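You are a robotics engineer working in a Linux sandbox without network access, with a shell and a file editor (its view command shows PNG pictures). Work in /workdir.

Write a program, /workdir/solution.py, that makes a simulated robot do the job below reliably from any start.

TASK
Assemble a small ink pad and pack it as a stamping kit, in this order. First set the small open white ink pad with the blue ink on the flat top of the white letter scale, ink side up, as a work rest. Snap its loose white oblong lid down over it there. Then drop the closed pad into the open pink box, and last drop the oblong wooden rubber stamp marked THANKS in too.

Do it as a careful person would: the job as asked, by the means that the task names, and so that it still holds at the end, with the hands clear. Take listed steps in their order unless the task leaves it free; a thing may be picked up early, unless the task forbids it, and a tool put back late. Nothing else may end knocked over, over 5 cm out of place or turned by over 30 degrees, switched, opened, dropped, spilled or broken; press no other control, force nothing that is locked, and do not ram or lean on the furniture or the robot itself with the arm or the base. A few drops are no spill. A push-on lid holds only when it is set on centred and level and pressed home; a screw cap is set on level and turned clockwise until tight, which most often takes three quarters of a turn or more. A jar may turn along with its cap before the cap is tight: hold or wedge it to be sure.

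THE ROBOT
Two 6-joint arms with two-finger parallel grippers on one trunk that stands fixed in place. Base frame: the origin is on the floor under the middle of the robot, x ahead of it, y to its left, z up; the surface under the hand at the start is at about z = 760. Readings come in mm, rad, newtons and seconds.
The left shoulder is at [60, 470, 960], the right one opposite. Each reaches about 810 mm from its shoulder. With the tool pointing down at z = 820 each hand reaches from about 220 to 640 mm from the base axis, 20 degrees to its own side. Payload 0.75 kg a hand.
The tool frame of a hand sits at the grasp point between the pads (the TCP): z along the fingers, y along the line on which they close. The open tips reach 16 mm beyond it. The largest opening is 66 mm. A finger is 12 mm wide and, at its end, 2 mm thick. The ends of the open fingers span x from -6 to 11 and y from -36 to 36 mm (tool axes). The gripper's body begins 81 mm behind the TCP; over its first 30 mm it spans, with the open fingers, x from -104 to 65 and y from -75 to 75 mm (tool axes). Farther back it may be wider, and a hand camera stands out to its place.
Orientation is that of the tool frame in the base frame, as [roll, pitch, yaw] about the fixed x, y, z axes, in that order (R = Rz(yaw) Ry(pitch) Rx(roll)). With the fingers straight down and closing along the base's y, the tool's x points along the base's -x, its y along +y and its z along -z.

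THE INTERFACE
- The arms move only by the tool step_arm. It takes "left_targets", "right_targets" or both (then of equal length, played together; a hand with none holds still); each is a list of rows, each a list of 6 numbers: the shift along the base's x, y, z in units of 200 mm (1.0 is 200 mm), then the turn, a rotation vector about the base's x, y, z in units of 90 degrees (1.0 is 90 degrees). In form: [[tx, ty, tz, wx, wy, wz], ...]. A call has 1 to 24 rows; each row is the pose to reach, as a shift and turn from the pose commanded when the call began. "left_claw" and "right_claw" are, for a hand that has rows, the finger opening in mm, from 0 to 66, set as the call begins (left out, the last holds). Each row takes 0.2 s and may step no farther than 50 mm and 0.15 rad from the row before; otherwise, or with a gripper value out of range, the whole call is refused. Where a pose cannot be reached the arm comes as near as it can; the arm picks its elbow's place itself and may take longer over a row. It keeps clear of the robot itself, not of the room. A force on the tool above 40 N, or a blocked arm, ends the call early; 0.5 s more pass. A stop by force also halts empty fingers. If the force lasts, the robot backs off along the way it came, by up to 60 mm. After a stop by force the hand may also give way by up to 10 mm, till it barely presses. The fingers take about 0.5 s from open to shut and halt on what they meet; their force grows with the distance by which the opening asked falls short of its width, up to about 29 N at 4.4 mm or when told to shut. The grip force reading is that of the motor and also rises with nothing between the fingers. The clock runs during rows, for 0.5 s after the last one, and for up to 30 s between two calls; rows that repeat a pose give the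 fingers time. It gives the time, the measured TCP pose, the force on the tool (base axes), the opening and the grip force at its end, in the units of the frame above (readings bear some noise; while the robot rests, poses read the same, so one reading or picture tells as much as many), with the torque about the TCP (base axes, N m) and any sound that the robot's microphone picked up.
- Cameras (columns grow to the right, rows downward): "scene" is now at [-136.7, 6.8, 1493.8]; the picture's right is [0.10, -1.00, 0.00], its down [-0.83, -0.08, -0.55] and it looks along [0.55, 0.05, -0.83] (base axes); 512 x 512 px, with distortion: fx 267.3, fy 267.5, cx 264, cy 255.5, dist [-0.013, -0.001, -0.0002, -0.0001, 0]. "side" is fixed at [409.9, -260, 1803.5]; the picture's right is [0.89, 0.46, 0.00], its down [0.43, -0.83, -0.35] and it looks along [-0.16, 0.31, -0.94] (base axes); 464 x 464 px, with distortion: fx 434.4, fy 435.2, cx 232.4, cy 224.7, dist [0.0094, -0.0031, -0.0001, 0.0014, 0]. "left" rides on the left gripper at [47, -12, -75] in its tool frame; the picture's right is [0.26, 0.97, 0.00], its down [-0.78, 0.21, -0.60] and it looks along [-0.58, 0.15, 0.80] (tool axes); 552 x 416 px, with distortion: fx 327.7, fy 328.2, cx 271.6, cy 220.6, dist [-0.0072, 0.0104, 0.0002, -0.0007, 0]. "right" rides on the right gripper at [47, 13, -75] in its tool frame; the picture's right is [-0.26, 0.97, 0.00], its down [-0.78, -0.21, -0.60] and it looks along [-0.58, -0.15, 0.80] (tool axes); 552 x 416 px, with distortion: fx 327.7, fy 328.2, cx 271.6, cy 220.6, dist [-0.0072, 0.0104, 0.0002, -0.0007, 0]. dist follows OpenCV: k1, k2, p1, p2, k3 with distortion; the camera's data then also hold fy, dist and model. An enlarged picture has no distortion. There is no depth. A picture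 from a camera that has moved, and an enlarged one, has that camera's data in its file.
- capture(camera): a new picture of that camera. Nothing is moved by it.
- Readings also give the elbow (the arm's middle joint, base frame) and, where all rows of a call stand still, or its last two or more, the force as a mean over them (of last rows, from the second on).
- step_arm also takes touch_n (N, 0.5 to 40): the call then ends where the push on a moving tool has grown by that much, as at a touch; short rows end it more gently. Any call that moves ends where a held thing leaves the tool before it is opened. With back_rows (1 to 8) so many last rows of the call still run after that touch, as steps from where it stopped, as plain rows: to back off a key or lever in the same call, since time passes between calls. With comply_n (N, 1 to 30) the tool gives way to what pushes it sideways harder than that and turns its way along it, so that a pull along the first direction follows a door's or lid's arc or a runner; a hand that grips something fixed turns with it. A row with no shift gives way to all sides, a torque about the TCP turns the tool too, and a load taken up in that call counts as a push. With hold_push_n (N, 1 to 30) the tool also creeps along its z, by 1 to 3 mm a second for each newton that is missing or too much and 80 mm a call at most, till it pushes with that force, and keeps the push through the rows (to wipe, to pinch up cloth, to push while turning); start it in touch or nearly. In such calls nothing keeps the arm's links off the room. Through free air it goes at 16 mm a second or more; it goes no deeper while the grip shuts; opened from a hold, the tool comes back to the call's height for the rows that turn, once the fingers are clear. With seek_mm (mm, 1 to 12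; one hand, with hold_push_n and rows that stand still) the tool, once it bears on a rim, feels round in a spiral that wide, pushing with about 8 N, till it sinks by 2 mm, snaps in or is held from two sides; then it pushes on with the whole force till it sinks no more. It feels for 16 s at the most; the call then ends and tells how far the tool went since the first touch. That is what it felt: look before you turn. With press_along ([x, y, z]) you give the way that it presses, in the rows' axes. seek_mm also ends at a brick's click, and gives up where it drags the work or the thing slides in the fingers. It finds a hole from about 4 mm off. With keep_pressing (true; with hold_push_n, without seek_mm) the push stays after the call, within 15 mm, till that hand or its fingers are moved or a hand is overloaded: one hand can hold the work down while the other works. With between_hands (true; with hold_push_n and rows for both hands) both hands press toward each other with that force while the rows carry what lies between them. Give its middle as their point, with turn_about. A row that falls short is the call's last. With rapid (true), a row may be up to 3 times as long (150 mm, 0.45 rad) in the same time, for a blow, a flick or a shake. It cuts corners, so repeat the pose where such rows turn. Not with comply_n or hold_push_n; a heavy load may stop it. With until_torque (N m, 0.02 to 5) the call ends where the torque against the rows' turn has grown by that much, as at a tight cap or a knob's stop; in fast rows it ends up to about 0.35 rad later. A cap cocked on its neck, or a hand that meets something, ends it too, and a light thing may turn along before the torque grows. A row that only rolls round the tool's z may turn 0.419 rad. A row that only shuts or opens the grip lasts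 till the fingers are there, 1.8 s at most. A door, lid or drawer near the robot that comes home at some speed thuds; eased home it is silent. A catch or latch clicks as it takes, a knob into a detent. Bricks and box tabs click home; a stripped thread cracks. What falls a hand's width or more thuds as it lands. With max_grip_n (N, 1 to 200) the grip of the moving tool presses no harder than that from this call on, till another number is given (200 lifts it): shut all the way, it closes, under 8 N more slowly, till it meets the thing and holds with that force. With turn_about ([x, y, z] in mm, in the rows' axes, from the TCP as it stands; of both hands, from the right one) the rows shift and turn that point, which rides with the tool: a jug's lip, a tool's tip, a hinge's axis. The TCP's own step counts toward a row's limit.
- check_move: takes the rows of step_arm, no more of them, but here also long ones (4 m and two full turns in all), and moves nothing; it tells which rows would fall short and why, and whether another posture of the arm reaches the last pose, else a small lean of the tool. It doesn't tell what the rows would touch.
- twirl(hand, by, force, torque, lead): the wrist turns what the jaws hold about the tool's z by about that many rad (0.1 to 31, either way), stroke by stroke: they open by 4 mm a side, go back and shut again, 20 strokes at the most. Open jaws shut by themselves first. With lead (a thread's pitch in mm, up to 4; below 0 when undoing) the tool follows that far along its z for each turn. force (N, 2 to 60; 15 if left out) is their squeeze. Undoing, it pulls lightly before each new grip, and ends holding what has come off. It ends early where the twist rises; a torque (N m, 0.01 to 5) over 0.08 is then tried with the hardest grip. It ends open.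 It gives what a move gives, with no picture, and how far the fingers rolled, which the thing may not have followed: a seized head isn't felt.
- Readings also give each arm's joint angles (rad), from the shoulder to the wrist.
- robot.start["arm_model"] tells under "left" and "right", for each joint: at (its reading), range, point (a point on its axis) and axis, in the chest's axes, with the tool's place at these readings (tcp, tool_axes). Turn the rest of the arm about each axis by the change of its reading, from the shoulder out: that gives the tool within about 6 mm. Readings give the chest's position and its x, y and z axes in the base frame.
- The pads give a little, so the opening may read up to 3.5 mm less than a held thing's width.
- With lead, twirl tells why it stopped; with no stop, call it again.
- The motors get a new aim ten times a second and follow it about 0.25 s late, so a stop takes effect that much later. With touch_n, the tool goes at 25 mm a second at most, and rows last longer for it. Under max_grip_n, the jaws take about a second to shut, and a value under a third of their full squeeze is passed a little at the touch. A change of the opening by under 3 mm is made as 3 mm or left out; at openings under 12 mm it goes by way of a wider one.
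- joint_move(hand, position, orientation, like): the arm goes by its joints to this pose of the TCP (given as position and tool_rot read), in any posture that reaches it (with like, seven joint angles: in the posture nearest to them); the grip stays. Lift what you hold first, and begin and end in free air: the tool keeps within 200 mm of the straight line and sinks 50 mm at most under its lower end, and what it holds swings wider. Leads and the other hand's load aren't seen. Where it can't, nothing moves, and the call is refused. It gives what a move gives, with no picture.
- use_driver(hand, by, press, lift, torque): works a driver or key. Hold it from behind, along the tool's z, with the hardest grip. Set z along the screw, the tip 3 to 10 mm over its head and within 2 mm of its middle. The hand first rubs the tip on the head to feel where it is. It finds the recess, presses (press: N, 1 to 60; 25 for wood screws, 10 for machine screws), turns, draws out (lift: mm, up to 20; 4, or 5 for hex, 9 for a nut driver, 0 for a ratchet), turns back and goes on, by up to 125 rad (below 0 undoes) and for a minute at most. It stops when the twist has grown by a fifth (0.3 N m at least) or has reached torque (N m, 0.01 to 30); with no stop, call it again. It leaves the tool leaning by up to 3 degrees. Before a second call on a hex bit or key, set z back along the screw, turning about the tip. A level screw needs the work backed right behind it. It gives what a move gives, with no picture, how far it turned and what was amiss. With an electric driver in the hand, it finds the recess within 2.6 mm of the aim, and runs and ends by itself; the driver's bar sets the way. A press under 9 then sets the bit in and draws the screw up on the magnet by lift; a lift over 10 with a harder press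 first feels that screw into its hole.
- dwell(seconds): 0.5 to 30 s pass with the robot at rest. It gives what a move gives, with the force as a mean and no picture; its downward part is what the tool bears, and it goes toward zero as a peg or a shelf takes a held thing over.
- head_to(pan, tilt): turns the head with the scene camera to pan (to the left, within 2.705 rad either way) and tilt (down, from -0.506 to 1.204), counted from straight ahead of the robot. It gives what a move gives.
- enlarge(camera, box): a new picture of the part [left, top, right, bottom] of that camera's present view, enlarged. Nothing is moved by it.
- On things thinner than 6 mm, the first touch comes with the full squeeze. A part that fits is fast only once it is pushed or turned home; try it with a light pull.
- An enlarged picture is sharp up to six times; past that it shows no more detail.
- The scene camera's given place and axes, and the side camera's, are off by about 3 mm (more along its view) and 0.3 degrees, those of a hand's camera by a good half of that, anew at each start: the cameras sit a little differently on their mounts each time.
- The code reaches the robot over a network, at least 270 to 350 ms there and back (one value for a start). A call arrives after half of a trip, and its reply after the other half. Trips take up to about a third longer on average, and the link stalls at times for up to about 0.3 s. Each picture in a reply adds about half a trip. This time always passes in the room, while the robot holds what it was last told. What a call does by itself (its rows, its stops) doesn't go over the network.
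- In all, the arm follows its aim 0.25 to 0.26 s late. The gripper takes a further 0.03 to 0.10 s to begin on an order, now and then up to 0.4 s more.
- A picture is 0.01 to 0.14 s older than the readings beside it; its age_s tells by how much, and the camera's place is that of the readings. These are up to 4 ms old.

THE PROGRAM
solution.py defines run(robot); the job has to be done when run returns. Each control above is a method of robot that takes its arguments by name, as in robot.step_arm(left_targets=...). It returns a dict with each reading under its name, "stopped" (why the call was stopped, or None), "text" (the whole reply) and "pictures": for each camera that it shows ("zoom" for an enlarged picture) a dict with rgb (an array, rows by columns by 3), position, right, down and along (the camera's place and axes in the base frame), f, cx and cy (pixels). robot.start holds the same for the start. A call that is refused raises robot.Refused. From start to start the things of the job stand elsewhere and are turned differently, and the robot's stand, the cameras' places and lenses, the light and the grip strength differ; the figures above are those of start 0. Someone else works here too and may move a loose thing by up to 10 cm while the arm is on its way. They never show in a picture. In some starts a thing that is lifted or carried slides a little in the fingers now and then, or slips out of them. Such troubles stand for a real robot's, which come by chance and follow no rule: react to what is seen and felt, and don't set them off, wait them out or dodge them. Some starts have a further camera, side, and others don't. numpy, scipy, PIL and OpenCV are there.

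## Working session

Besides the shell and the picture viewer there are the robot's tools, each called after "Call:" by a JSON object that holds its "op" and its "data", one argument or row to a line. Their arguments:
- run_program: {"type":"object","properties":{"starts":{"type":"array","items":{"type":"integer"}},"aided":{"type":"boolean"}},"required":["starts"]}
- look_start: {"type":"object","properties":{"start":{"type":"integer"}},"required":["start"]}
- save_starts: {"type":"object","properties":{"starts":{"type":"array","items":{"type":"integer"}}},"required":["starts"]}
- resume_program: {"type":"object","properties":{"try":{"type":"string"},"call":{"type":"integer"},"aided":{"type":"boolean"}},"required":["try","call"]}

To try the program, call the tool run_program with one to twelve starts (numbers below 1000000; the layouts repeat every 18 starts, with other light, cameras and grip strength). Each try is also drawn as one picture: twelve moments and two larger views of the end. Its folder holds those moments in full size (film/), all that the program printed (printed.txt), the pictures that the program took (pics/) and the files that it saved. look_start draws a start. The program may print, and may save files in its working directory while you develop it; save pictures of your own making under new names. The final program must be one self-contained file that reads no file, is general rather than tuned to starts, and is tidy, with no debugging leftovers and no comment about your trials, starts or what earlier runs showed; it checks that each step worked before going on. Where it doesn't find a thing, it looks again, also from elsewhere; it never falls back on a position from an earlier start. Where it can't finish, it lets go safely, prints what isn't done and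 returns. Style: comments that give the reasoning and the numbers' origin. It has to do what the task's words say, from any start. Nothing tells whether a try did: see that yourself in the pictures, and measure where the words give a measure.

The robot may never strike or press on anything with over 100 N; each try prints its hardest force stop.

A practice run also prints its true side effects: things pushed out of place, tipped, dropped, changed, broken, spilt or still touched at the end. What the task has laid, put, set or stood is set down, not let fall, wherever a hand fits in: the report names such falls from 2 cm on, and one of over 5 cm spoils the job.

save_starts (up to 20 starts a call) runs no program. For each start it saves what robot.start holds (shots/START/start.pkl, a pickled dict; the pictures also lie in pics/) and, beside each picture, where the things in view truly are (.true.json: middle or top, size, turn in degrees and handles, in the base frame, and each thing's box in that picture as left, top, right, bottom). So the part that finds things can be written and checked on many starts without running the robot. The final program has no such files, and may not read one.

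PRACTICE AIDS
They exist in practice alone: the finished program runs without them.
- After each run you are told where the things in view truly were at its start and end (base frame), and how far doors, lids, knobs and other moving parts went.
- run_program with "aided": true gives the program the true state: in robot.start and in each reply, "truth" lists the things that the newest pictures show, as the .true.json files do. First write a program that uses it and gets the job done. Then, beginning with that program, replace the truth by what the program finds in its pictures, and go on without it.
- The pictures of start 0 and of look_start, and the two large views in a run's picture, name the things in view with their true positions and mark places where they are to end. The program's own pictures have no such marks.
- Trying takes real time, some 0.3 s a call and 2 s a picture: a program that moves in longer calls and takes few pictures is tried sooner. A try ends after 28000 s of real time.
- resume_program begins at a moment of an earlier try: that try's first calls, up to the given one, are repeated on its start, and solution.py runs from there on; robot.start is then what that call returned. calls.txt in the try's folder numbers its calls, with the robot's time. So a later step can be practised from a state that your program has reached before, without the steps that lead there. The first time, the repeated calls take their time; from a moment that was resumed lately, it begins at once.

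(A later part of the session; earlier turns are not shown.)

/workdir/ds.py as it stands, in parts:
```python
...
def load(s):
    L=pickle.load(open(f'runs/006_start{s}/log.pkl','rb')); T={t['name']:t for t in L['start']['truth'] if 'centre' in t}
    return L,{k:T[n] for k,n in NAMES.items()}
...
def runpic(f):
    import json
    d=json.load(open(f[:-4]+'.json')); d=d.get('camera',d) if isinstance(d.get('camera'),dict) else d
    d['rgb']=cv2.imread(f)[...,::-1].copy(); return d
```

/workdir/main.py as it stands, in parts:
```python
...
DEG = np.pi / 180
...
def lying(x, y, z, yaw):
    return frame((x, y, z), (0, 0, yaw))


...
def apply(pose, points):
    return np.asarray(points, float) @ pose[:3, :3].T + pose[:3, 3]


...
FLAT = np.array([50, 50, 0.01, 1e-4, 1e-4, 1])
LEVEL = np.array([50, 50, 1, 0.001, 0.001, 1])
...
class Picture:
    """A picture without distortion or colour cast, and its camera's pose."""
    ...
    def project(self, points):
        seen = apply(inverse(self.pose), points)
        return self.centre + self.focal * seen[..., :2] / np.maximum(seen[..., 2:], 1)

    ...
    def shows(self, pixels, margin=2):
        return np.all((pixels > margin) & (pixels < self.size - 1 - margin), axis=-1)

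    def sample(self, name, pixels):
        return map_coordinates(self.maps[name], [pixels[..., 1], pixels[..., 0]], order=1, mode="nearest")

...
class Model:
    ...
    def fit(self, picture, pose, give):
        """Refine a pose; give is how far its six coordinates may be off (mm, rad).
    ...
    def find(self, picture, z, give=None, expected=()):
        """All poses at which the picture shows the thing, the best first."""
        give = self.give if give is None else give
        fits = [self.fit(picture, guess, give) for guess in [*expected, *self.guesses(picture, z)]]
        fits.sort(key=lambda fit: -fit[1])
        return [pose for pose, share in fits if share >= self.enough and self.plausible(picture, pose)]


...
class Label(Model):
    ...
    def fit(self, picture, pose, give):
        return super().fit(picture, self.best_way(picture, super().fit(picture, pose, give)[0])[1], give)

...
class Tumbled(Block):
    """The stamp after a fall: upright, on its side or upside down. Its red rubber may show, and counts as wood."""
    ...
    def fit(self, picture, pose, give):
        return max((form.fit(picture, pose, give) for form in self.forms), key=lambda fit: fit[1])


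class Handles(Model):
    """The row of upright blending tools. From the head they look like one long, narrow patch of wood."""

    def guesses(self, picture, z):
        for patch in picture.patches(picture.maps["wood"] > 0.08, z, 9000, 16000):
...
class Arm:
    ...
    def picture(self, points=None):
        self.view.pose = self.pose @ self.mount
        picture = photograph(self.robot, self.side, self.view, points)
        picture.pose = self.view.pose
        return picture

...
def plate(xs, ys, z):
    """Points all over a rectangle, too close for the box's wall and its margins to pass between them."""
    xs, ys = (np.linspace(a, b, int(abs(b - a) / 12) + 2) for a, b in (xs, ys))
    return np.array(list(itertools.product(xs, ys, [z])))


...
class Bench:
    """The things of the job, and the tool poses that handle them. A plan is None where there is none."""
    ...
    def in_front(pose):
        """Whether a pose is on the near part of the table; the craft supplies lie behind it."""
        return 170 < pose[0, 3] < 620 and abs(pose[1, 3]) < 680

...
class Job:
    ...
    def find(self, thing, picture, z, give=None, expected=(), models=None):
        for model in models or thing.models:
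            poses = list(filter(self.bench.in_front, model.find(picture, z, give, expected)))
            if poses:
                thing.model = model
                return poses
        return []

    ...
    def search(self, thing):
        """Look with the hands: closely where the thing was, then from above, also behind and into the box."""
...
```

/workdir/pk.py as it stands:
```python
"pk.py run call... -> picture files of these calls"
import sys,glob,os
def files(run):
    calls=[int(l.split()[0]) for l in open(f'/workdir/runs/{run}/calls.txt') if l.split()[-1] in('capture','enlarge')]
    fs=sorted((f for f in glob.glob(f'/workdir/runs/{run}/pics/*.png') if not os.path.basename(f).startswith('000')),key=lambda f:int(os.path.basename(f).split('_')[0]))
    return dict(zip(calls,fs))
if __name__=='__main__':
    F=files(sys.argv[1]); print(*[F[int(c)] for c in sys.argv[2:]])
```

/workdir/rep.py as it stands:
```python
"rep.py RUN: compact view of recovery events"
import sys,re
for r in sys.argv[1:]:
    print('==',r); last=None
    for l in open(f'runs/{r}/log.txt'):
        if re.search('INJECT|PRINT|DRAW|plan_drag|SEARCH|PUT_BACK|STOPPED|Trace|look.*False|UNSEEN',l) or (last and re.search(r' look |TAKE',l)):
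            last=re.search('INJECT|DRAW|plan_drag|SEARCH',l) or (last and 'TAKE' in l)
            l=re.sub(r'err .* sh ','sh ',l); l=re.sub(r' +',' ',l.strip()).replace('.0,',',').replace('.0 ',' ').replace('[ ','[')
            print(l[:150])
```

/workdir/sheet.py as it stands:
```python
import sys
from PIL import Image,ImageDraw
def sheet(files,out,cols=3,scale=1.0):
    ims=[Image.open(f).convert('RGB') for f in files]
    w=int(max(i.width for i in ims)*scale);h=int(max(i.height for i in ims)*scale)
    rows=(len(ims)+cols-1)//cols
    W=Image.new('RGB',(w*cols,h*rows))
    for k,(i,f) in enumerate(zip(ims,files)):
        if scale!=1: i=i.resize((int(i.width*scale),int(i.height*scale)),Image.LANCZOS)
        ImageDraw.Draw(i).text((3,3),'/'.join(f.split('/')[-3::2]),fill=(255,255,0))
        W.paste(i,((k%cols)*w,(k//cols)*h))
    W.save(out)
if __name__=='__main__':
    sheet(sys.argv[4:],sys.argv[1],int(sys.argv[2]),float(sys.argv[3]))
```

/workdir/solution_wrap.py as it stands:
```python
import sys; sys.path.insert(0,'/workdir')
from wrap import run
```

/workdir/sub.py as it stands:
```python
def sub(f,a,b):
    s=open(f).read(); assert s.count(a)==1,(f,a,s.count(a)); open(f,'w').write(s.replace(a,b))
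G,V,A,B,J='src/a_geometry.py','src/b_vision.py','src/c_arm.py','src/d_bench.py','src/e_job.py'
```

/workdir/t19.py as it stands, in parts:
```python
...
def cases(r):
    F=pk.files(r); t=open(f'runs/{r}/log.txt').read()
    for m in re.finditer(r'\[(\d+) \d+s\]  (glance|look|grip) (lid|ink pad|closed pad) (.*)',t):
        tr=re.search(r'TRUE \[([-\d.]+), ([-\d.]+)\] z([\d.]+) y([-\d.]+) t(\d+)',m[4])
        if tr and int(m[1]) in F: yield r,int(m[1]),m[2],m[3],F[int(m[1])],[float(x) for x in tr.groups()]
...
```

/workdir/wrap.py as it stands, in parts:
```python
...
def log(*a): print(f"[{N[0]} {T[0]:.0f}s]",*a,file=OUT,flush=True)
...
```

```bash
cd /workdir && export OMP_NUM_THREADS=1 && cp solution_wrap.py solution.py && python3 build.py && cp final_v6.py solution.py && cat build.py && cat > t21.py <<'E'
"Tumbled: colour features on true stamps that have fallen, and on false sightings"
import sys,pk,ds,re,glob,numpy as np,pickle
from main import *
def cases(r):
    F=pk.files(r); t=open(f'runs/{r}/log.txt').read()
    for m in re.finditer(r'\[(\d+) \d+s\]  (glance|look|grip|SEARCH) stamp (.*)',t):
        tr=re.search(r'TRUE \[([-\d.]+), ([-\d.]+)\] z([\d.]+) y([-\d.]+) t(\d+)',m[3])
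        if tr and int(m[1]) in F: yield r,int(m[1]),m[2],F[int(m[1])],[float(x) for x in tr.groups()]
runs=[r.split('/')[1] for r in sorted(glob.glob('runs/0[234]*/log.txt'))]
C=[]
for r in runs:
    try: C+=list(cases(r))
    except Exception as e: print(r,e)
pos=[c for c in C if c[4][4]>30 and c[4][2]>700 and c[2]!='grip']
up=[c for c in C if c[4][4]<=30 and c[4][2]>700 and c[2]!='grip'][::12]
neg=[c for c in C if c[4][2]<700]
print(len(pos),len(up),len(neg))
m=Tumbled(); R=[]
for name,S in (('pos',pos),('up',up),('neg',neg)):
    for r,n,kind,f,(x,y,z,yaw,t) in S:
        p=Picture(ds.runpic(f)); zz=760 if z<762 else z
        E=[lying(603,-119,760,-110.7*DEG),lying(617,-75,760,-112*DEG),lying(589,-75,760,-109*DEG)] if name=='neg' else []
        for q in [q for q in m.find(p,zz,FLAT if kind=='glance' else LEVEL,E) if Bench.in_front(q)][:1]:
            px=p.project(apply(q,plate((-26,26),(-10,10),20))); px=p.project(apply(q,np.array([(a,b,h) for a in range(-26,27,2) for b in range(-10,11,2) for h in (12,24)])))
            ok=p.shows(px); px=px[ok]
            tan=p.sample('tan',px); g=p.sample('green',px); b=p.sample('blue',px); ro=p.sample('rose',px); wd=p.sample('wood',px)
            R.append((name,r[4:],n,kind,int(t),round(np.hypot(q[0,3]-x,q[1,3]-y)),*np.round([*np.percentile(tan,[2,50,90,98]),*np.percentile(ro,[2,50,98]),np.percentile(g,98),np.percentile(wd,90)],2).tolist()))
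            print(*R[-1],flush=True)
pickle.dump(R,open('/tmp/t21.pkl','wb'))
E
timeout 550 python3 t21.py > /tmp/t21.txt; head -1 /tmp/t21.txt; grep -c . /tmp/t21.txt; grep "^neg" /tmp/t21.txt | head -40; grep "^pos" /tmp/t21.txt | awk 'NR%3==0' | head -50
```

```text
import glob,sys
src=''.join(open(f).read() for f in sorted(glob.glob('/workdir/src/*.py')))
open('/workdir/main.py','w').write(src)
if 'final' in sys.argv: open('/workdir/solution.py','w').write(src)
62 71 65
133
neg start190 293 look 180 138 -0.1 0.16 0.39 0.4 -0.11 0.02 0.29 0.11 0.67
neg start190 293 SEARCH 180 138 -0.1 0.16 0.39 0.4 -0.11 0.02 0.29 0.11 0.67
neg start190 297 look 180 139 -0.1 0.13 0.4 0.4 -0.12 0.03 0.29 0.09 0.66
neg start190 300 look 180 139 -0.11 0.13 0.39 0.4 -0.12 0.02 0.29 0.09 0.65
neg start190 305 look 180 138 -0.15 0.24 0.39 0.4 -0.16 0.03 0.29 0.06 0.7
neg start190 307 look 180 136 -0.17 0.17 0.38 0.38 -0.16 0.03 0.28 0.07 0.56
neg start190 309 look 180 138 -0.15 0.2 0.38 0.39 -0.15 0.02 0.28 0.08 0.63
neg start190 346 look 180 139 -0.14 0.17 0.4 0.4 -0.14 0.02 0.29 0.05 0.67
neg start190 348 look 180 136 -0.17 0.16 0.38 0.38 -0.16 0.02 0.28 0.08 0.56
neg start190 352 look 180 155 -0.09 0.03 0.32 0.36 -0.12 0.02 0.26 0.07 0.65
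neg start190 355 look 180 140 -0.12 0.18 0.39 0.39 -0.13 0.02 0.29 0.08 0.65
neg start190 357 look 180 136 -0.17 0.21 0.38 0.39 -0.16 0.02 0.28 0.07 0.57
neg start190 360 look 180 137 -0.14 0.24 0.39 0.4 -0.14 0.03 0.29 0.09 0.68
neg start190 384 look 180 140 -0.18 0.24 0.38 0.38 -0.17 0.02 0.28 0.02 0.57
neg start190 384 SEARCH 180 140 -0.18 0.24 0.38 0.38 -0.17 0.02 0.28 0.02 0.57
neg start190 387 look 180 137 -0.18 0.22 0.38 0.38 -0.17 0.02 0.28 0.07 0.57
neg start190 393 look 180 138 -0.15 0.24 0.39 0.4 -0.15 0.02 0.29 0.06 0.69
neg start190 619 look 180 149 -0.14 0.18 0.39 0.4 -0.14 0.02 0.29 0.1 0.65
neg start190 719 look 180 149 -0.14 0.18 0.39 0.4 -0.14 0.02 0.29 0.1 0.65
pos start73 277 look 90 2 0.18 0.21 0.29 0.34 0.07 0.08 0.29 -0.14 0.38
pos start73 322 glance 90 4 0.18 0.2 0.33 0.34 0.07 0.08 0.29 -0.14 0.35
pos start73 362 look 90 4 0.18 0.2 0.24 0.32 0.06 0.07 0.27 -0.13 0.36
pos start73 402 glance 90 4 0.18 0.2 0.33 0.34 0.07 0.08 0.29 -0.14 0.36
pos start73 437 glance 90 4 0.18 0.2 0.33 0.34 0.07 0.08 0.29 -0.14 0.36
pos start73 455 look 90 3 0.17 0.19 0.22 0.32 0.06 0.07 0.27 -0.13 0.35
pos start73 483 glance 90 4 0.18 0.21 0.33 0.34 0.07 0.09 0.29 -0.14 0.36
pos start73 504 look 90 1 0.18 0.2 0.22 0.22 0.07 0.07 0.09 -0.14 0.39
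pos start77 277 glance 180 6 0.18 0.3 0.32 0.34 0.07 0.26 0.3 -0.15 0.4
pos start77 307 look 180 6 0.31 0.32 0.33 0.35 0.27 0.28 0.31 -0.71 0.61
pos start91 253 look 90 1 0.16 0.18 0.23 0.31 0.06 0.07 0.26 -0.12 0.3
pos start113 224 look 180 8 0.31 0.33 0.34 0.37 0.27 0.28 0.32 -0.7 0.43
pos start186 229 glance 180 11 0.2 0.32 0.33 0.36 0.08 0.27 0.31 -0.18 0.42
pos start186 258 look 180 6 0.32 0.35 0.37 0.4 0.27 0.3 0.34 -0.69 0.62
pos start188 260 look 90 1 0.19 0.2 0.22 0.31 0.07 0.08 0.27 -0.15 0.28
```

```bash
cd /workdir && python3 - <<'E'
import pickle,numpy as np
R=pickle.load(open('/tmp/t21.pkl','rb'))
for name in('pos','up','neg'):
    S=[r for r in R if r[0]==name and (name=='neg' or r[5]<15)]
    print(name,len(S),'tan2',sorted(r[6] for r in S)[:8],sorted(r[6] for r in S)[-3:],'green98',sorted(r[13] for r in S)[-5:])
print([r for r in R if r[0]!='neg' and r[5]>=15])
E
python3 sheet.py /tmp/s190.png 3 0.8 $(python3 pk.py 043_start190 425 431 522 529 624 630)
```

```text
pos 46 tan2 [0.03, 0.13, 0.13, 0.14, 0.15, 0.16, 0.16, 0.17] [0.31, 0.31, 0.32] green98 [-0.12, -0.11, -0.1, -0.09, -0.02]
up 67 tan2 [-0.01, -0.01, -0.0, -0.0, 0.0, 0.01, 0.01, 0.01] [0.16, 0.17, 0.17] green98 [-0.0, -0.0, 0.0, 0.01, 0.04]
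neg 19 tan2 [-0.18, -0.18, -0.18, -0.17, -0.17, -0.17, -0.15, -0.15] [-0.1, -0.1, -0.09] green98 [0.09, 0.1, 0.1, 0.11, 0.11]
[]
```

View /tmp/s190.png

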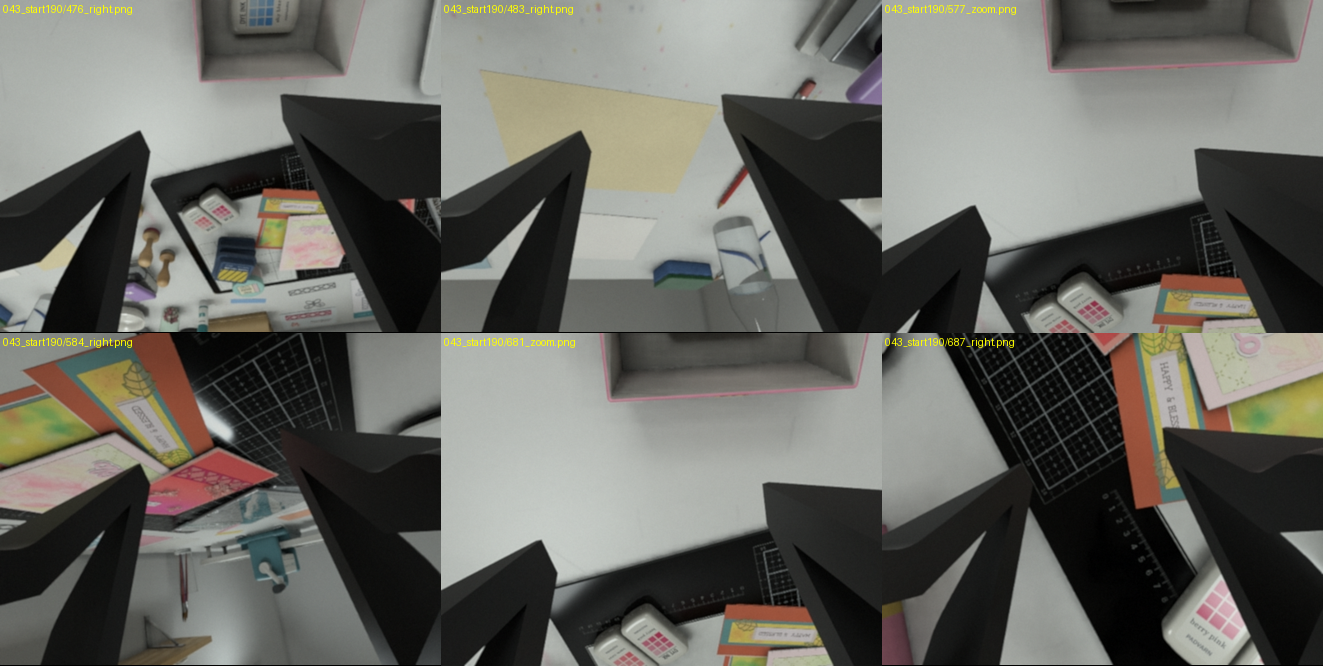

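```bash
cd /workdir && export OMP_NUM_THREADS=1 && python3 - <<'E'
from sub import *
sub(V,'''        return max((form.fit(picture, pose, give) for form in self.forms), key=lambda fit: fit[1])
''','''        return max((form.fit(picture, pose, give) for form in self.forms), key=lambda fit: fit[1])

    def plausible(self, picture, pose):
        """Unlike an orange greeting card, it is nowhere blue or green."""
        inside = picture.project(apply(pose, list(itertools.product(range(-26, 27, 2), range(-10, 11, 2), (12, 24)))))
        return np.percentile(picture.sample("tan", inside), 2) > -0.05 and super().plausible(picture, pose)
''')
E
python3 build.py && cmp solution.py final_v6.py && timeout 550 python3 t21.py > /tmp/t21b.txt; for k in pos up neg; do echo $k $(grep -c "^$k" /tmp/t21.txt) $(grep -c "^$k" /tmp/t21b.txt); done; awk 'length>120' main.py | wc -l
```

```text
pos 46 46
up 67 67
neg 19 0
0
```

```bash
cd /workdir && cp drops_043.json drops.json && cp solution_wrap.py solution.py
```

```text
(no output)
```

Call:
{"op": "run_program", "data": {
  "starts": [190,186,188,191],
  "aided": true
}}

```text
start 190: the program ran to its end; ended at 1325 s after 521 calls; force stops 0; side effects: stamp thanks on the floor; stamp thanks was dropped, not set down; picture: runs/044_start190/film.png
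truly, at the start (base frame, mm): blue dye ink pad middle [435.0, 377.0, 767.0], turned -26.0 degrees; letter scale pan top [388.0, 170.0, 778.0], turned -90.0 degrees; gift box top [310.0, -80.0, 764.0], turned -104.0 degrees; wooden stamp middle [318.0, -232.0, 772.0], turned 111.0 degrees; gift box middle [310.0, -80.0, 808.0], turned -104.0 degrees; letter scale tare button middle [284.0, 115.0, 779.0], slid to -0.0 (shut 0.0, open 2.0); blue dye pad lid middle [460.0, 40.0, 766.0], turned -90.0 degrees; letter scale middle [370.0, 170.0, 769.0], turned -90.0 degrees; pink dye pad lid middle [589.0, -207.0, 778.0], turned -66.0 degrees; pink dye ink pad middle [589.0, -207.0, 773.0], turned -66.0 degrees; orange card flap middle [635.0, -75.0, 768.0], turned to -0.0 degrees (shut 0.0, open 178.0); coral dye pad lid middle [606.0, -244.0, 778.0], turned -66.0 degrees; coral dye ink pad middle [606.0, -244.0, 773.0], turned -66.0 degrees; yellow blending tool middle [560.0, -355.0, 796.0], turned -90.0 degrees; orange greeting card middle [677.0, -88.0, 767.0], turned -111.0 degrees
truly, at the end (base frame, mm): blue dye ink pad middle [326.0, -85.0, 771.0], turned 165.0 degrees; letter scale pan top [388.0, 170.0, 778.0], turned -90.0 degrees; gift box top [310.0, -80.0, 764.0], turned -104.0 degrees; wooden stamp middle [159.0, -304.0, 17.0], turned 112.0 degrees; yellow blending tool middle [560.0, -355.0, 796.0], turned -90.0 degrees; letter scale middle [370.0, 170.0, 769.0], turned -90.0 degrees; clear top plate middle [382.0, 672.0, 761.0], turned -92.0 degrees; letter scale tare button middle [284.0, 115.0, 779.0], slid to -0.0 (shut 0.0, open 2.0); gift box middle [310.0, -80.0, 808.0], turned -104.0 degrees; blue dye pad lid middle [326.0, -85.0, 776.0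], turned 165.0 degrees; pink blending tool middle [630.0, -355.0, 796.0], turned -90.0 degrees; peach card blank front middle [610.0, 465.0, 764.0], turned to 2.4 degrees (shut 0.0, open 178.0); peach card blank middle [610.0, 465.0, 760.0], turned -92.0 degrees; cream card panel middle [595.0, -585.0, 760.0], turned -87.0 degrees
truly, parts that move: letter scale tare button slides from 0 (shut) to 2 (open) mm: -0 at the start, -0 to -0 on the way, -0 at the end; orange card flap turns from 0 (shut) to 178 (open) degrees: -0 at the start, -0 to -0 on the way, -0 at the end; peach card blank front turns from 0 (shut) to 178 (open) degrees: 2.4 at the start, 2.4 to 2.4 on the way, 2.4 at the end; leaf folder flap turns from 0 (shut) to 178 (open) degrees: -0 at the start, -0 to -0 on the way, -0 at the end; flower folder flap turns from 0 (shut) to 178 (open) degrees: -0 at the start, -0 to -0 on the way, -0 at the end; top paper chest drawer slides from 0 (shut) to 495 (open) mm: 0 at the start, 0 to 0 on the way, 0 at the end; dragonfly greeting card front turns from 0 (shut) to 178 (open) degrees: -0 at the start, -0 to -0 on the way, -0 at the end; punch lever turns from 0 (shut) to 15 (open) degrees: -0 at the start, -0 to -0 on the way, -0 at the end
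111 Setback: the left hand stopped in row 5 (left hand): the held thing left the tool; the commanded pose is now the measured one
137 Setback: dropped on purpose
172 Setback: the left hand stopped in row 6 (left hand): the held thing left the tool; the commanded pose is now the measured one
236 Setback: dropped on purpose
309 Setback: not to be seen: stamp
340 Setback: the stamp is not where it was
356 Setback: the stamp is not where it was
372 Setback: the stamp is not where it was
388 Setback: the stamp is not where it was
404 Setback: the stamp is not where it was
420 Setback: the stamp is not where it was
436 Setback: the stamp is not where it was
452 Setback: the stamp is not where it was
468 Setback: the stamp is not where it was
484 Setback: the stamp is not where it was
500 Setback: the stamp is not where it was
516 Setback: the stamp is not where it was
521 Not done: drop the stamp into the box

start 186: the program ran to its end; ended at 838 s after 400 calls; force stops 0; side effects: none; picture: runs/044_start186/film.png
truly, at the start (base frame, mm): blue dye ink pad middle [413.0, 441.0, 767.0], turned -110.0 degrees; letter scale pan top [388.0, 170.0, 778.0], turned -90.0 degrees; gift box top [328.0, -99.0, 764.0], turned 82.0 degrees; wooden stamp middle [346.0, -316.0, 772.0], turned -121.0 degrees; gift box middle [328.0, -99.0, 808.0], turned 82.0 degrees; letter scale tare button middle [284.0, 115.0, 779.0], slid to -0.0 (shut 0.0, open 2.0); letter scale middle [370.0, 170.0, 769.0], turned -90.0 degrees; blue dye pad lid middle [460.0, 40.0, 766.0], turned -90.0 degrees
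truly, at the end (base frame, mm): blue dye ink pad middle [261.0, 39.0, 780.0], turned -16.0 degrees; letter scale pan top [388.0, 170.0, 778.0], turned -90.0 degrees; gift box top [328.0, -99.0, 764.0], turned 82.0 degrees; wooden stamp middle [346.0, -316.0, 772.0], turned -121.0 degrees; yellow blending tool middle [560.0, -355.0, 796.0], turned -90.0 degrees; letter scale middle [370.0, 170.0, 769.0], turned -90.0 degrees; clear top plate middle [382.0, 672.0, 761.0], turned -92.0 degrees; letter scale tare button middle [284.0, 115.0, 779.0], slid to -0.0 (shut 0.0, open 2.0); gift box middle [328.0, -99.0, 808.0], turned 82.0 degrees; peach card blank front middle [610.0, 465.0, 764.0], turned to 2.4 degrees (shut 0.0, open 178.0); peach card blank middle [610.0, 465.0, 760.0], turned -92.0 degrees; pink blending tool middle [630.0, -355.0, 796.0], turned -90.0 degrees; cream card panel middle [595.0, -585.0, 760.0], turned -87.0 degrees; coral dye pad lid middle [606.0, -244.0, 778.0], turned -66.0 degrees
truly, parts that move: letter scale tare button slides from 0 (shut) to 2 (open) mm: -0 at the start, -0 to -0 on the way, -0 at the end; peach card blank front turns from 0 (shut) to 178 (open) degrees: 2.4 at the start, 2.4 to 2.4 on the way, 2.4 at the end; leaf folder flap turns from 0 (shut) to 178 (open) degrees: -0 at the start, -0 to -0 on the way, -0 at the end; top paper chest drawer slides from 0 (shut) to 495 (open) mm: 0 at the start, 0 to 0 on the way, 0 at the end; flower folder flap turns from 0 (shut) to 178 (open) degrees: -0 at the start, -0 to -0 on the way, -0 at the end; second paper chest drawer slides from 0 (shut) to 495 (open) mm: 0 at the start, 0 to 0 on the way, 0 at the end; dragonfly greeting card front turns from 0 (shut) to 178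 (open) degrees: -0 at the start, -0 to -0 on the way, -0 at the end; orange card flap turns from 0 (shut) to 178 (open) degrees: -0 at the start, -0 to -0 on the way, -0 at the end
135 Setback: dropped on purpose
201 Setback: not to be seen: closed pad
266 Setback: not to be seen: closed pad
332 Setback: not to be seen: closed pad
399 Setback: not to be seen: closed pad
400 Not done: drop the closed pad into the box; drop the stamp into the box

start 188: the program ran to its end; ended at 468 s after 222 calls; force stops 0; side effects: none; picture: runs/044_start188/film.png
truly, at the start (base frame, mm): blue dye ink pad middle [441.0, 412.0, 767.0], turned -168.0 degrees; letter scale pan top [388.0, 170.0, 778.0], turned -90.0 degrees; gift box top [321.0, -55.0, 764.0], turned -94.0 degrees; wooden stamp middle [331.0, -362.0, 772.0], turned 61.0 degrees; letter scale tare button middle [284.0, 115.0, 779.0], slid to -0.0 (shut 0.0, open 2.0); gift box middle [321.0, -55.0, 808.0], turned -94.0 degrees; letter scale middle [370.0, 170.0, 769.0], turned -90.0 degrees; blue dye pad lid middle [460.0, 40.0, 766.0], turned -90.0 degrees
truly, at the end (base frame, mm): blue dye ink pad middle [318.0, -88.0, 771.0], turned 85.0 degrees; letter scale pan top [388.0, 170.0, 778.0], turned -90.0 degrees; gift box top [321.0, -65.0, 764.0], turned -95.0 degrees; wooden stamp middle [324.0, -48.0, 776.0], turned -5.0 degrees; yellow blending tool middle [560.0, -355.0, 796.0], turned -90.0 degrees; letter scale middle [370.0, 170.0, 769.0], turned -90.0 degrees; clear top plate middle [382.0, 672.0, 761.0], turned -92.0 degrees; letter scale tare button middle [284.0, 115.0, 779.0], slid to -0.0 (shut 0.0, open 2.0); blue dye pad lid middle [318.0, -88.0,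 776.0], turned 85.0 degrees; pink blending tool middle [630.0, -355.0, 796.0], turned -90.0 degrees; gift box middle [321.0, -65.0, 808.0], turned -95.0 degrees; peach card blank front middle [610.0, 465.0, 764.0], turned to 2.4 degrees (shut 0.0, open 178.0); peach card blank middle [610.0, 465.0, 760.0], turned -92.0 degrees
truly, parts that move: letter scale tare button slides from 0 (shut) to 2 (open) mm: -0 at the start, -0 to -0 on the way, -0 at the end; peach card blank front turns from 0 (shut) to 178 (open) degrees: 2.4 at the start, 2.4 to 2.4 on the way, 2.4 at the end; leaf folder flap turns from 0 (shut) to 178 (open) degrees: -0 at the start, -0 to -0 on the way, -0 at the end; top paper chest drawer slides from 0 (shut) to 495 (open) mm: 0 at the start, 0 to 0 on the way, 0 at the end; flower folder flap turns from 0 (shut) to 178 (open) degrees: -0 at the start, -0 to -0 on the way, -0 at the end; dragonfly greeting card front turns from 0 (shut) to 178 (open) degrees: -0 at the start, -0 to -0 on the way, -0 at the end; orange card flap turns from 0 (shut) to 178 (open) degrees: -0 at the start, -0 to -0 on the way, -0 at the end
63 Setback: dropped on purpose
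183 Setback: dropped on purpose
222 Done.

start 191: the program ran to its end; ended at 635 s after 297 calls; force stops 0; side effects: none; picture: runs/044_start191/film.png
truly, at the start (base frame, mm): blue dye ink pad middle [347.0, 337.0, 767.0], turned 61.0 degrees; letter scale pan top [388.0, 170.0, 778.0], turned -90.0 degrees; gift box top [388.0, -90.0, 764.0], turned 27.0 degrees; wooden stamp middle [444.0, -258.0, 772.0], turned 98.0 degrees; gift box middle [388.0, -90.0, 808.0], turned 27.0 degrees; letter scale tare button middle [284.0, 115.0, 779.0], slid to -0.0 (shut 0.0, open 2.0); letter scale middle [370.0, 170.0, 769.0], turned -90.0 degrees; blue dye pad lid middle [460.0, 40.0, 766.0], turned -90.0 degrees; pink dye pad lid middle [589.0, -207.0, 778.0], turned -66.0 degrees; pink dye ink pad middle [589.0, -207.0, 773.0], turned -66.0 degrees; coral dye pad lid middle [606.0, -244.0, 778.0], turned -66.0 degrees; coral dye ink pad middle [606.0, -244.0, 773.0], turned -66.0 degrees; orange card flap middle [635.0, -75.0, 768.0], turned to -0.0 degrees (shut 0.0, open 178.0); yellow blending tool middle [560.0, -355.0, 796.0], turned -90.0 degrees; orange greeting card middle [677.0, -88.0, 767.0], turned -111.0 degrees
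truly, at the end (base frame, mm): blue dye ink pad middle [396.0, -109.0, 771.0], turned 118.0 degrees; letter scale pan top [388.0, 170.0, 778.0], turned -90.0 degrees; gift box top [388.0, -90.0, 764.0], turned 27.0 degrees; wooden stamp middle [378.0, -73.0, 776.0], turned -152.0 degrees; yellow blending tool middle [560.0, -355.0, 796.0], turned -90.0 degrees; letter scale middle [370.0, 170.0, 769.0], turned -90.0 degrees; clear top plate middle [382.0, 672.0, 761.0], turned -92.0 degrees; letter scale tare button middle [284.0, 115.0, 779.0], slid to -0.0 (shut 0.0, open 2.0); blue dye pad lid middle [396.0, -109.0, 776.0], turned -63.0 degrees; gift box middle [388.0, -90.0, 808.0], turned 27.0 degrees; pink blending tool middle [630.0, -355.0, 796.0], turned -90.0 degrees; peach card blank front middle [610.0, 465.0, 764.0], turned to 2.4 degrees (shut 0.0, open 178.0); peach card blank middle [610.0, 465.0, 760.0], turned -92.0 degrees
truly, parts that move: letter scale tare button slides from 0 (shut) to 2 (open) mm: -0 at the start, -0 to -0 on the way, -0 at the end; orange card flap turns from 0 (shut) to 178 (open) degrees: -0 at the start, -0 to -0 on the way, -0 at the end; peach card blank front turns from 0 (shut) to 178 (open) degrees: 2.4 at the start, 2.4 to 2.4 on the way, 2.4 at the end; leaf folder flap turns from 0 (shut) to 178 (open) degrees: -0 at the start, -0 to -0 on the way, -0 at the end; flower folder flap turns from 0 (shut) to 178 (open) degrees: -0 at the start, -0 to -0 on the way, -0 at the end; top paper chest drawer slides from 0 (shut) to 495 (open) mm: 0 at the start, 0 to 0 on the way, 0 at the end; dragonfly greeting card front turns from 0 (shut) to 178 (open) degrees: -0 at the start, -0 to -0 on the way, -0 at the end;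 punch lever turns from 0 (shut) to 15 (open) degrees: -0 at the start, -0 to -0 on the way, -0 at the end
25 Setback: the ink pad is not where it was
78 Setback: dropped on purpose
184 Setback: dropped on purpose
252 Setback: dropped on purpose
297 Done.
```

```bash
cd /workdir && rm drops.json && cp final_v6.py solution.py; python3 rep.py 044_start186 | head -20; grep -n "closed pad" runs/044_start186/log.txt | tail -4 | cut -c1-200; python3 rep.py 044_start190 | sed -n 8,40p
```

```text
== 044_start186
[104 189s] look ink pad False 2 [388.5 171.5 778. ] y-43.4 t0 sh [0, 0.0] TRUE [367, 121.0] z811 y-134 t0
[134 253s] INJECTED DROP ['closed pad', 'box<-12'] [317.6 -9.5 883.9] y-94.9 t18.8
[135 254s] PRINT Setback: dropped on purpose
[159 306s] look closed pad False 2 [318. -10.6 760. ] y-95.3 t0 sh [0.67, 0.59] TRUE [261, 45.0] z760 y-158 t90
[201 395s] SEARCH closed pad False [318. -10.6 760. ] y-95.3 t0.0
[201 395s] PRINT Setback: not to be seen: closed pad
[221 433s] look closed pad False 2 [318. -10.6 760. ] y-95.3 t0 sh [0.68, 0.67] TRUE [261, 45.0] z760 y-158 t90
[266 537s] SEARCH closed pad False [318. -10.6 760. ] y-95.3 t0.0
[266 537s] PRINT Setback: not to be seen: closed pad
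[285 574s] look closed pad False 2 [318. -10.6 760. ] y-95.3 t0 sh [0.64, 0.59] TRUE [261, 45.0] z760 y-158 t90
[332 683s] SEARCH closed pad False [318. -10.6 760. ] y-95.3 t0.0
[332 683s] PRINT Setback: not to be seen: closed pad
[352 720s] look closed pad False 2 [318. -10.6 760. ] y-95.3 t0 sh [0.8, 0.67] TRUE [261, 45.0] z760 y-158 t90
[399 834s] SEARCH closed pad False [318. -10.6 760. ] y-95.3 t0.0
[399 834s] PRINT Setback: not to be seen: closed pad
[400 838s] PRINT Not done: drop the closed pad into the box; drop the stamp into the box
175:[352 720s]  look closed pad False 2 [318.  -10.6 760. ] y-95.3 t0.0 err [-0. -0. -0.][0. 0. 0.] new [0. 0. 0.][-0.  0. -0.] j5 1.57 sh [0.8, 0.67] TRUE [261.0, 45.0] z760.0 y-158.0 t90
187:[399 834s]  SEARCH closed pad False [318.  -10.6 760. ] y-95.3 t0.0 
188:[399 834s] PRINT Setback: not to be seen: closed pad
189:[400 838s] PRINT Not done: drop the closed pad into the box; drop the stamp into the box
[156 299s] look closed pad True 1 [357.1 8.3 760. ] y-35.6 t0 sh [1, 1.0] TRUE [358, 8.0] z766 y-126 t0
[156 299s] plan_drag [65.8 23.9 0. ]
[160 310s] TAKE left closed pad
[163 318s] look closed pad True 1 [442.1 37.1 760. ] y-35.1 t0 sh [1, 1.0] TRUE [444, 38.0] z766 y-125 t0
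[172 334s] STOPPED stopped in row 6 (left hand): the held thing left the tool; the commanded pose is now the measured one
[172 334s] PRINT Setback: the left hand stopped in row 6 (left hand): the held thing left the tool; the commanded pose is now the measured one
[235 483s] INJECTED DROP ['stamp', 'box<-25'] [312.5 -156.8 881.2] y-92.9 t8.9
[236 485s] PRINT Setback: dropped on purpose
[257 536s] look stamp False 2 [312.5 -155.9 760. ] y-92.9 t0 sh [0.42, 0.41] TRUE [159, -304.0] z0 y112 t90
[309 685s] SEARCH stamp False [312.5 -155.9 760. ] y-92.9 t0 TRUE [159, -304.0] z0 y112 t90
[309 685s] PRINT Setback: not to be seen: stamp
[324 715s] look stamp False 2 [312.5 -155.9 760. ] y-92.9 t0 sh [0.4, 0.4] TRUE [159, -304.0] z0 y112 t90
[334 740s] SEARCH stamp True [611.8 -66.4 760. ] y-110.2 t0 TRUE [159, -304.0] z0 y112 t90
[334 740s] TAKE right stamp
[340 758s] look stamp False 2 [611.8 -66.4 760. ] y-110.2 t0 sh [0.58, 0.58] TRUE [159, -304.0] z0 y112 t90
[340 758s] PRINT Setback: the stamp is not where it was
[356 806s] look stamp False 2 [618.3 -60. 760. ] y-111.4 t0 sh [0.66, 0.58] TRUE [159, -304.0] z0 y112 t90
[356 806s] PRINT Setback: the stamp is not where it was
[372 857s] look stamp False 2 [618.5 -59.5 760. ] y-110.7 t0 sh [0.62, 0.59] TRUE [159, -304.0] z0 y112 t90
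[372 857s] PRINT Setback: the stamp is not where it was
[388 907s] look stamp False 2 [618.5 -59.5 760. ] y-110.8 t0 sh [0.56, 0.43] TRUE [159, -304.0] z0 y112 t90
[388 907s] PRINT Setback: the stamp is not where it was
[404 956s] look stamp False 2 [618.4 -59.6 760. ] y-110.7 t0 sh [0.69, 0.69] TRUE [159, -304.0] z0 y112 t90
[404 956s] PRINT Setback: the stamp is not where it was
[420 1006s] look stamp False 2 [618.4 -59.5 760. ] y-110.7 t0 sh [0.5, 0.49] TRUE [159, -304.0] z0 y112 t90
[420 1006s] PRINT Setback: the stamp is not where it was
[436 1055s] look stamp False 2 [618.5 -59.5 760. ] y-110.9 t0 sh [0.69, 0.69] TRUE [159, -304.0] z0 y112 t90
[436 1055s] PRINT Setback: the stamp is not where it was
[452 1105s] look stamp False 2 [618.4 -59.6 760. ] y-110.6 t0 sh [0.56, 0.44] TRUE [159, -304.0] z0 y112 t90
[452 1105s] PRINT Setback: the stamp is not where it was
[468 1152s] look stamp False 2 [618.4 -59.5 760. ] y-110.6 t0 sh [0.51, 0.49] TRUE [159, -304.0] z0 y112 t90
[468 1152s] PRINT Setback: the stamp is not where it was
[484 1201s] look stamp False 2 [618.4 -59.5 760. ] y-110.6 t0 sh [0.63, 0.62] TRUE [159, -304.0] z0 y112 t90
```

View /workdir/runs/044_start186/film.png

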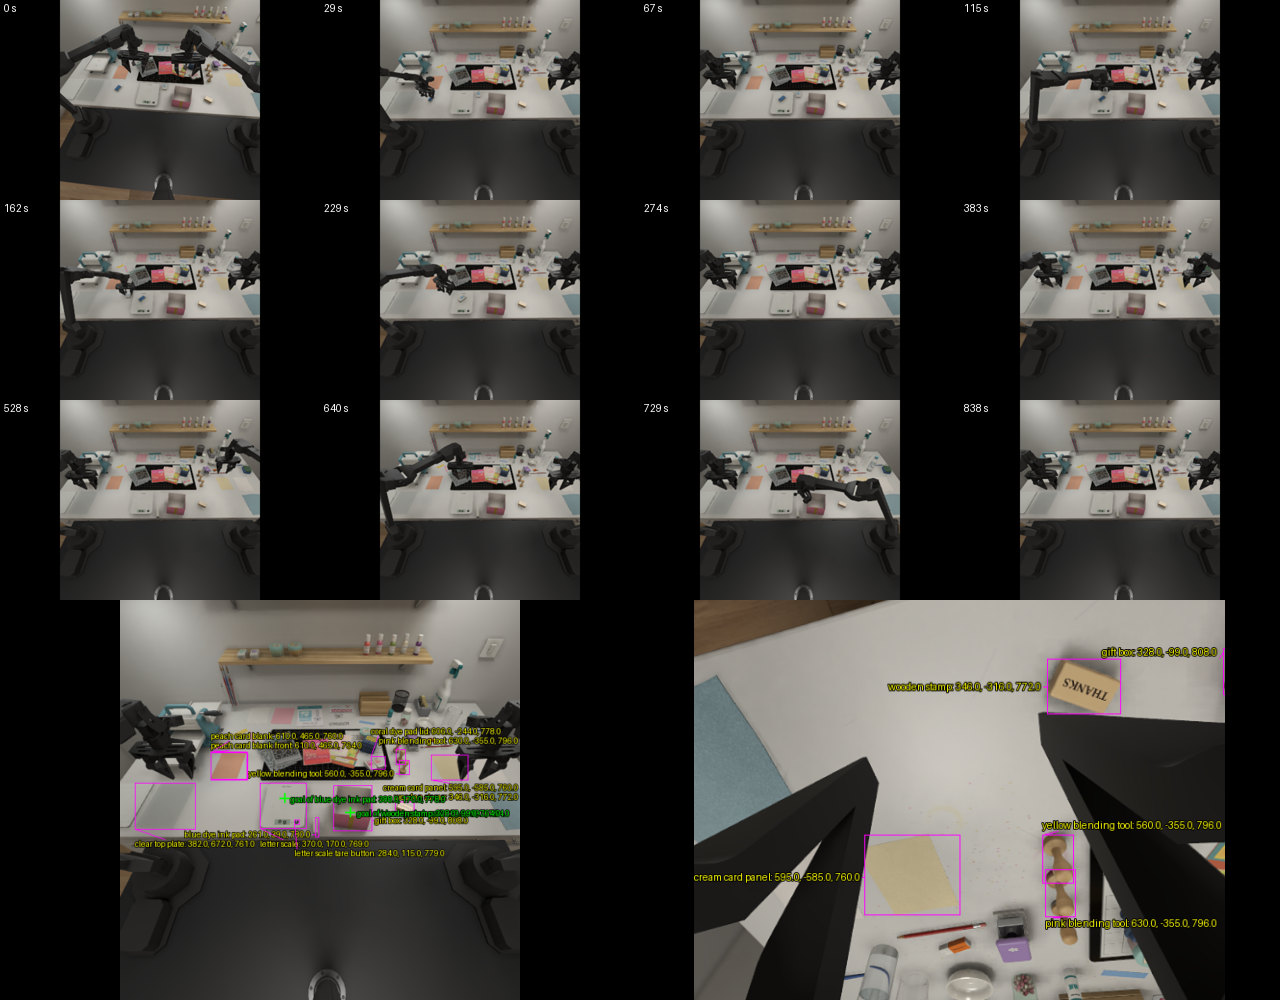

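```bash
cd /workdir && python3 - <<'E'
import glob,re
n=0;tot=0
for f in sorted(glob.glob('runs/0[1-4]*/log.txt')):
    L=open(f).read().split('\n'); tot+=1
    for i,l in enumerate(L):
        if 'STOPPED' in l and 'held thing left' in l:
            take=[x for x in L[:i] if 'TAKE' in x][-1]
            name=re.search(r'TAKE \w+ (.*)',take)[1]
            k=max(j for j in range(i) if 'TAKE' in L[j])
            before=[x for x in L[k:i] if re.search(f'(look|grip) {name}',x)]
            b=re.search(r'TRUE \[([-\d.]+), ([-\d.]+)\]',before[0]) if before else None
            step=[re.search(r'\] ([A-Z_]+)',x)[1] for x in L[k:i] if re.search(r'\] ([A-Z_]{4,})',x)][-1]
            after=next((x for x in L[i:] if re.search(f'(look|glance|SEARCH) {name}.*TRUE',x)),'')
            a=re.search(r'TRUE \[([-\d.]+), ([-\d.]+)\] z([\d.]+) y[-\d.]+ t(\d+)',after)
            box=re.search(r'glance box True \w* ?\[ *([-\d.]+) +([-\d.]+)',' '.join(L[:i][::-1]))
            moves=sum(' move ' in x for x in L[max(j for j in range(i) if 'fingers 0' in L[j]):i])
            print(f[5:-8],name,step,re.search(r'row (\d+)',l)[1],'moves',moves,'from',b and b.groups(),'to',a and a.groups(),'box',box and box.groups()); n+=1
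print(n,tot)
E
```

```text
018_start5 stamp TRUE 10 moves 0 from ('254.0', '-243.0') to ('264.0', '-304.0', '760.0', '180') box ('351.', '-63.7')
019_start6 ink pad REST_PAD 23 moves 0 from ('413.0', '441.0') to ('393.0', '232.0', '778.0', '0') box ('331.', '-101.3')
021_start47 ink pad REST_PAD 9 moves 0 from ('347.0', '337.0') to ('362.0', '292.0', '760.0', '0') box ('387.5', '-89.7')
022_start52 closed pad PACK 7 moves 0 from ('391.0', '169.0') to ('382.0', '151.0', '784.0', '0') box ('315.', '-64.9')
022_start52 closed pad PACK 8 moves 0 from ('382.0', '151.0') to ('362.0', '121.0', '784.0', '0') box ('315.', '-64.9')
023_start57 ink pad REST_PAD 5 moves 0 from ('352.0', '318.0') to ('352.0', '319.0', '760.0', '0') box ('445.', '-120.8')
024_start73 closed pad PUT_DOWN 13 moves 0 from ('394.0', '170.0') to ('343.0', '54.0', '766.0', '16') box ('418.2', '-125.8')
028_start90 ink pad REST_PAD 8 moves 0 from ('345.0', '450.0') to ('383.0', '177.0', '778.0', '0') box ('381.4', '-101.3')
028_start90 closed pad PACK 6 moves 0 from ('279.0', '22.0') to ('281.0', '20.0', '766.0', '0') box ('381.4', '-101.3')
028_start93 lid SNAP_LID 10 moves 0 from ('521.0', '324.0') to ('479.0', '245.0', '778.0', '0') box ('443.5', '-122.6')
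029_start108 closed pad PUT_DOWN 8 moves 0 from ('389.0', '165.0') to ('369.0', '137.0', '784.0', '0') box ('382.6', '-96.3')
029_start108 closed pad PACK 14 moves 0 from ('300.0', '23.0') to ('294.0', '-2.0', '766.0', '0') box ('382.6', '-96.3')
036_start115 lid PUT_DOWN 1 moves 0 from ('460.0', '90.0') to ('459.0', '184.0', '778.0', '0') box ('378.6', '-43.1')
037_start135 lid SNAP_LID 24 moves 0 from ('437.0', '325.0') to ('359.0', '132.0', '778.0', '0') box ('340.2', '-74.1')
038_start149 ink pad REST_PAD 11 moves 0 from ('378.0', '326.0') to ('390.0', '281.0', '760.0', '0') box ('348.5', '-62.5')
039_start155 closed pad PACK 7 moves 0 from ('296.0', '20.0') to ('301.0', '15.0', '766.0', '0') box ('389.7', '-88.5')
040_start163 ink pad REST_PAD 12 moves 0 from ('436.0', '397.0') to ('419.0', '319.0', '760.0', '0') box ('423.1', '-126.')
040_start165 closed pad PUT_DOWN 6 moves 0 from ('443.0', '166.0') to ('436.0', '160.0', '784.0', '0') box ('452.', '-117.')
042_start177 closed pad PACK 9 moves 0 from ('337.0', '21.0') to ('340.0', '11.0', '766.0', '0') box ('359.9', '-118.4')
042_start177 closed pad PACK 9 moves 0 from ('340.0', '11.0') to ('337.0', '-1.0', '766.0', '0') box ('359.9', '-119.')
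042_start178 stamp PACK 18 moves 0 from ('420.0', '-328.0') to ('394.0', '-225.0', '760.0', '0') box ('316.2', '-60.1')
044_start190 closed pad PACK 5 moves 0 from ('393.0', '168.0') to ('392.0', '163.0', '784.0', '0') box ('310.7', '-79.9')
044_start190 closed pad PACK 6 moves 0 from ('444.0', '38.0') to ('440.0', '39.0', '766.0', '0') box ('310.7', '-79.9')
23 104
```

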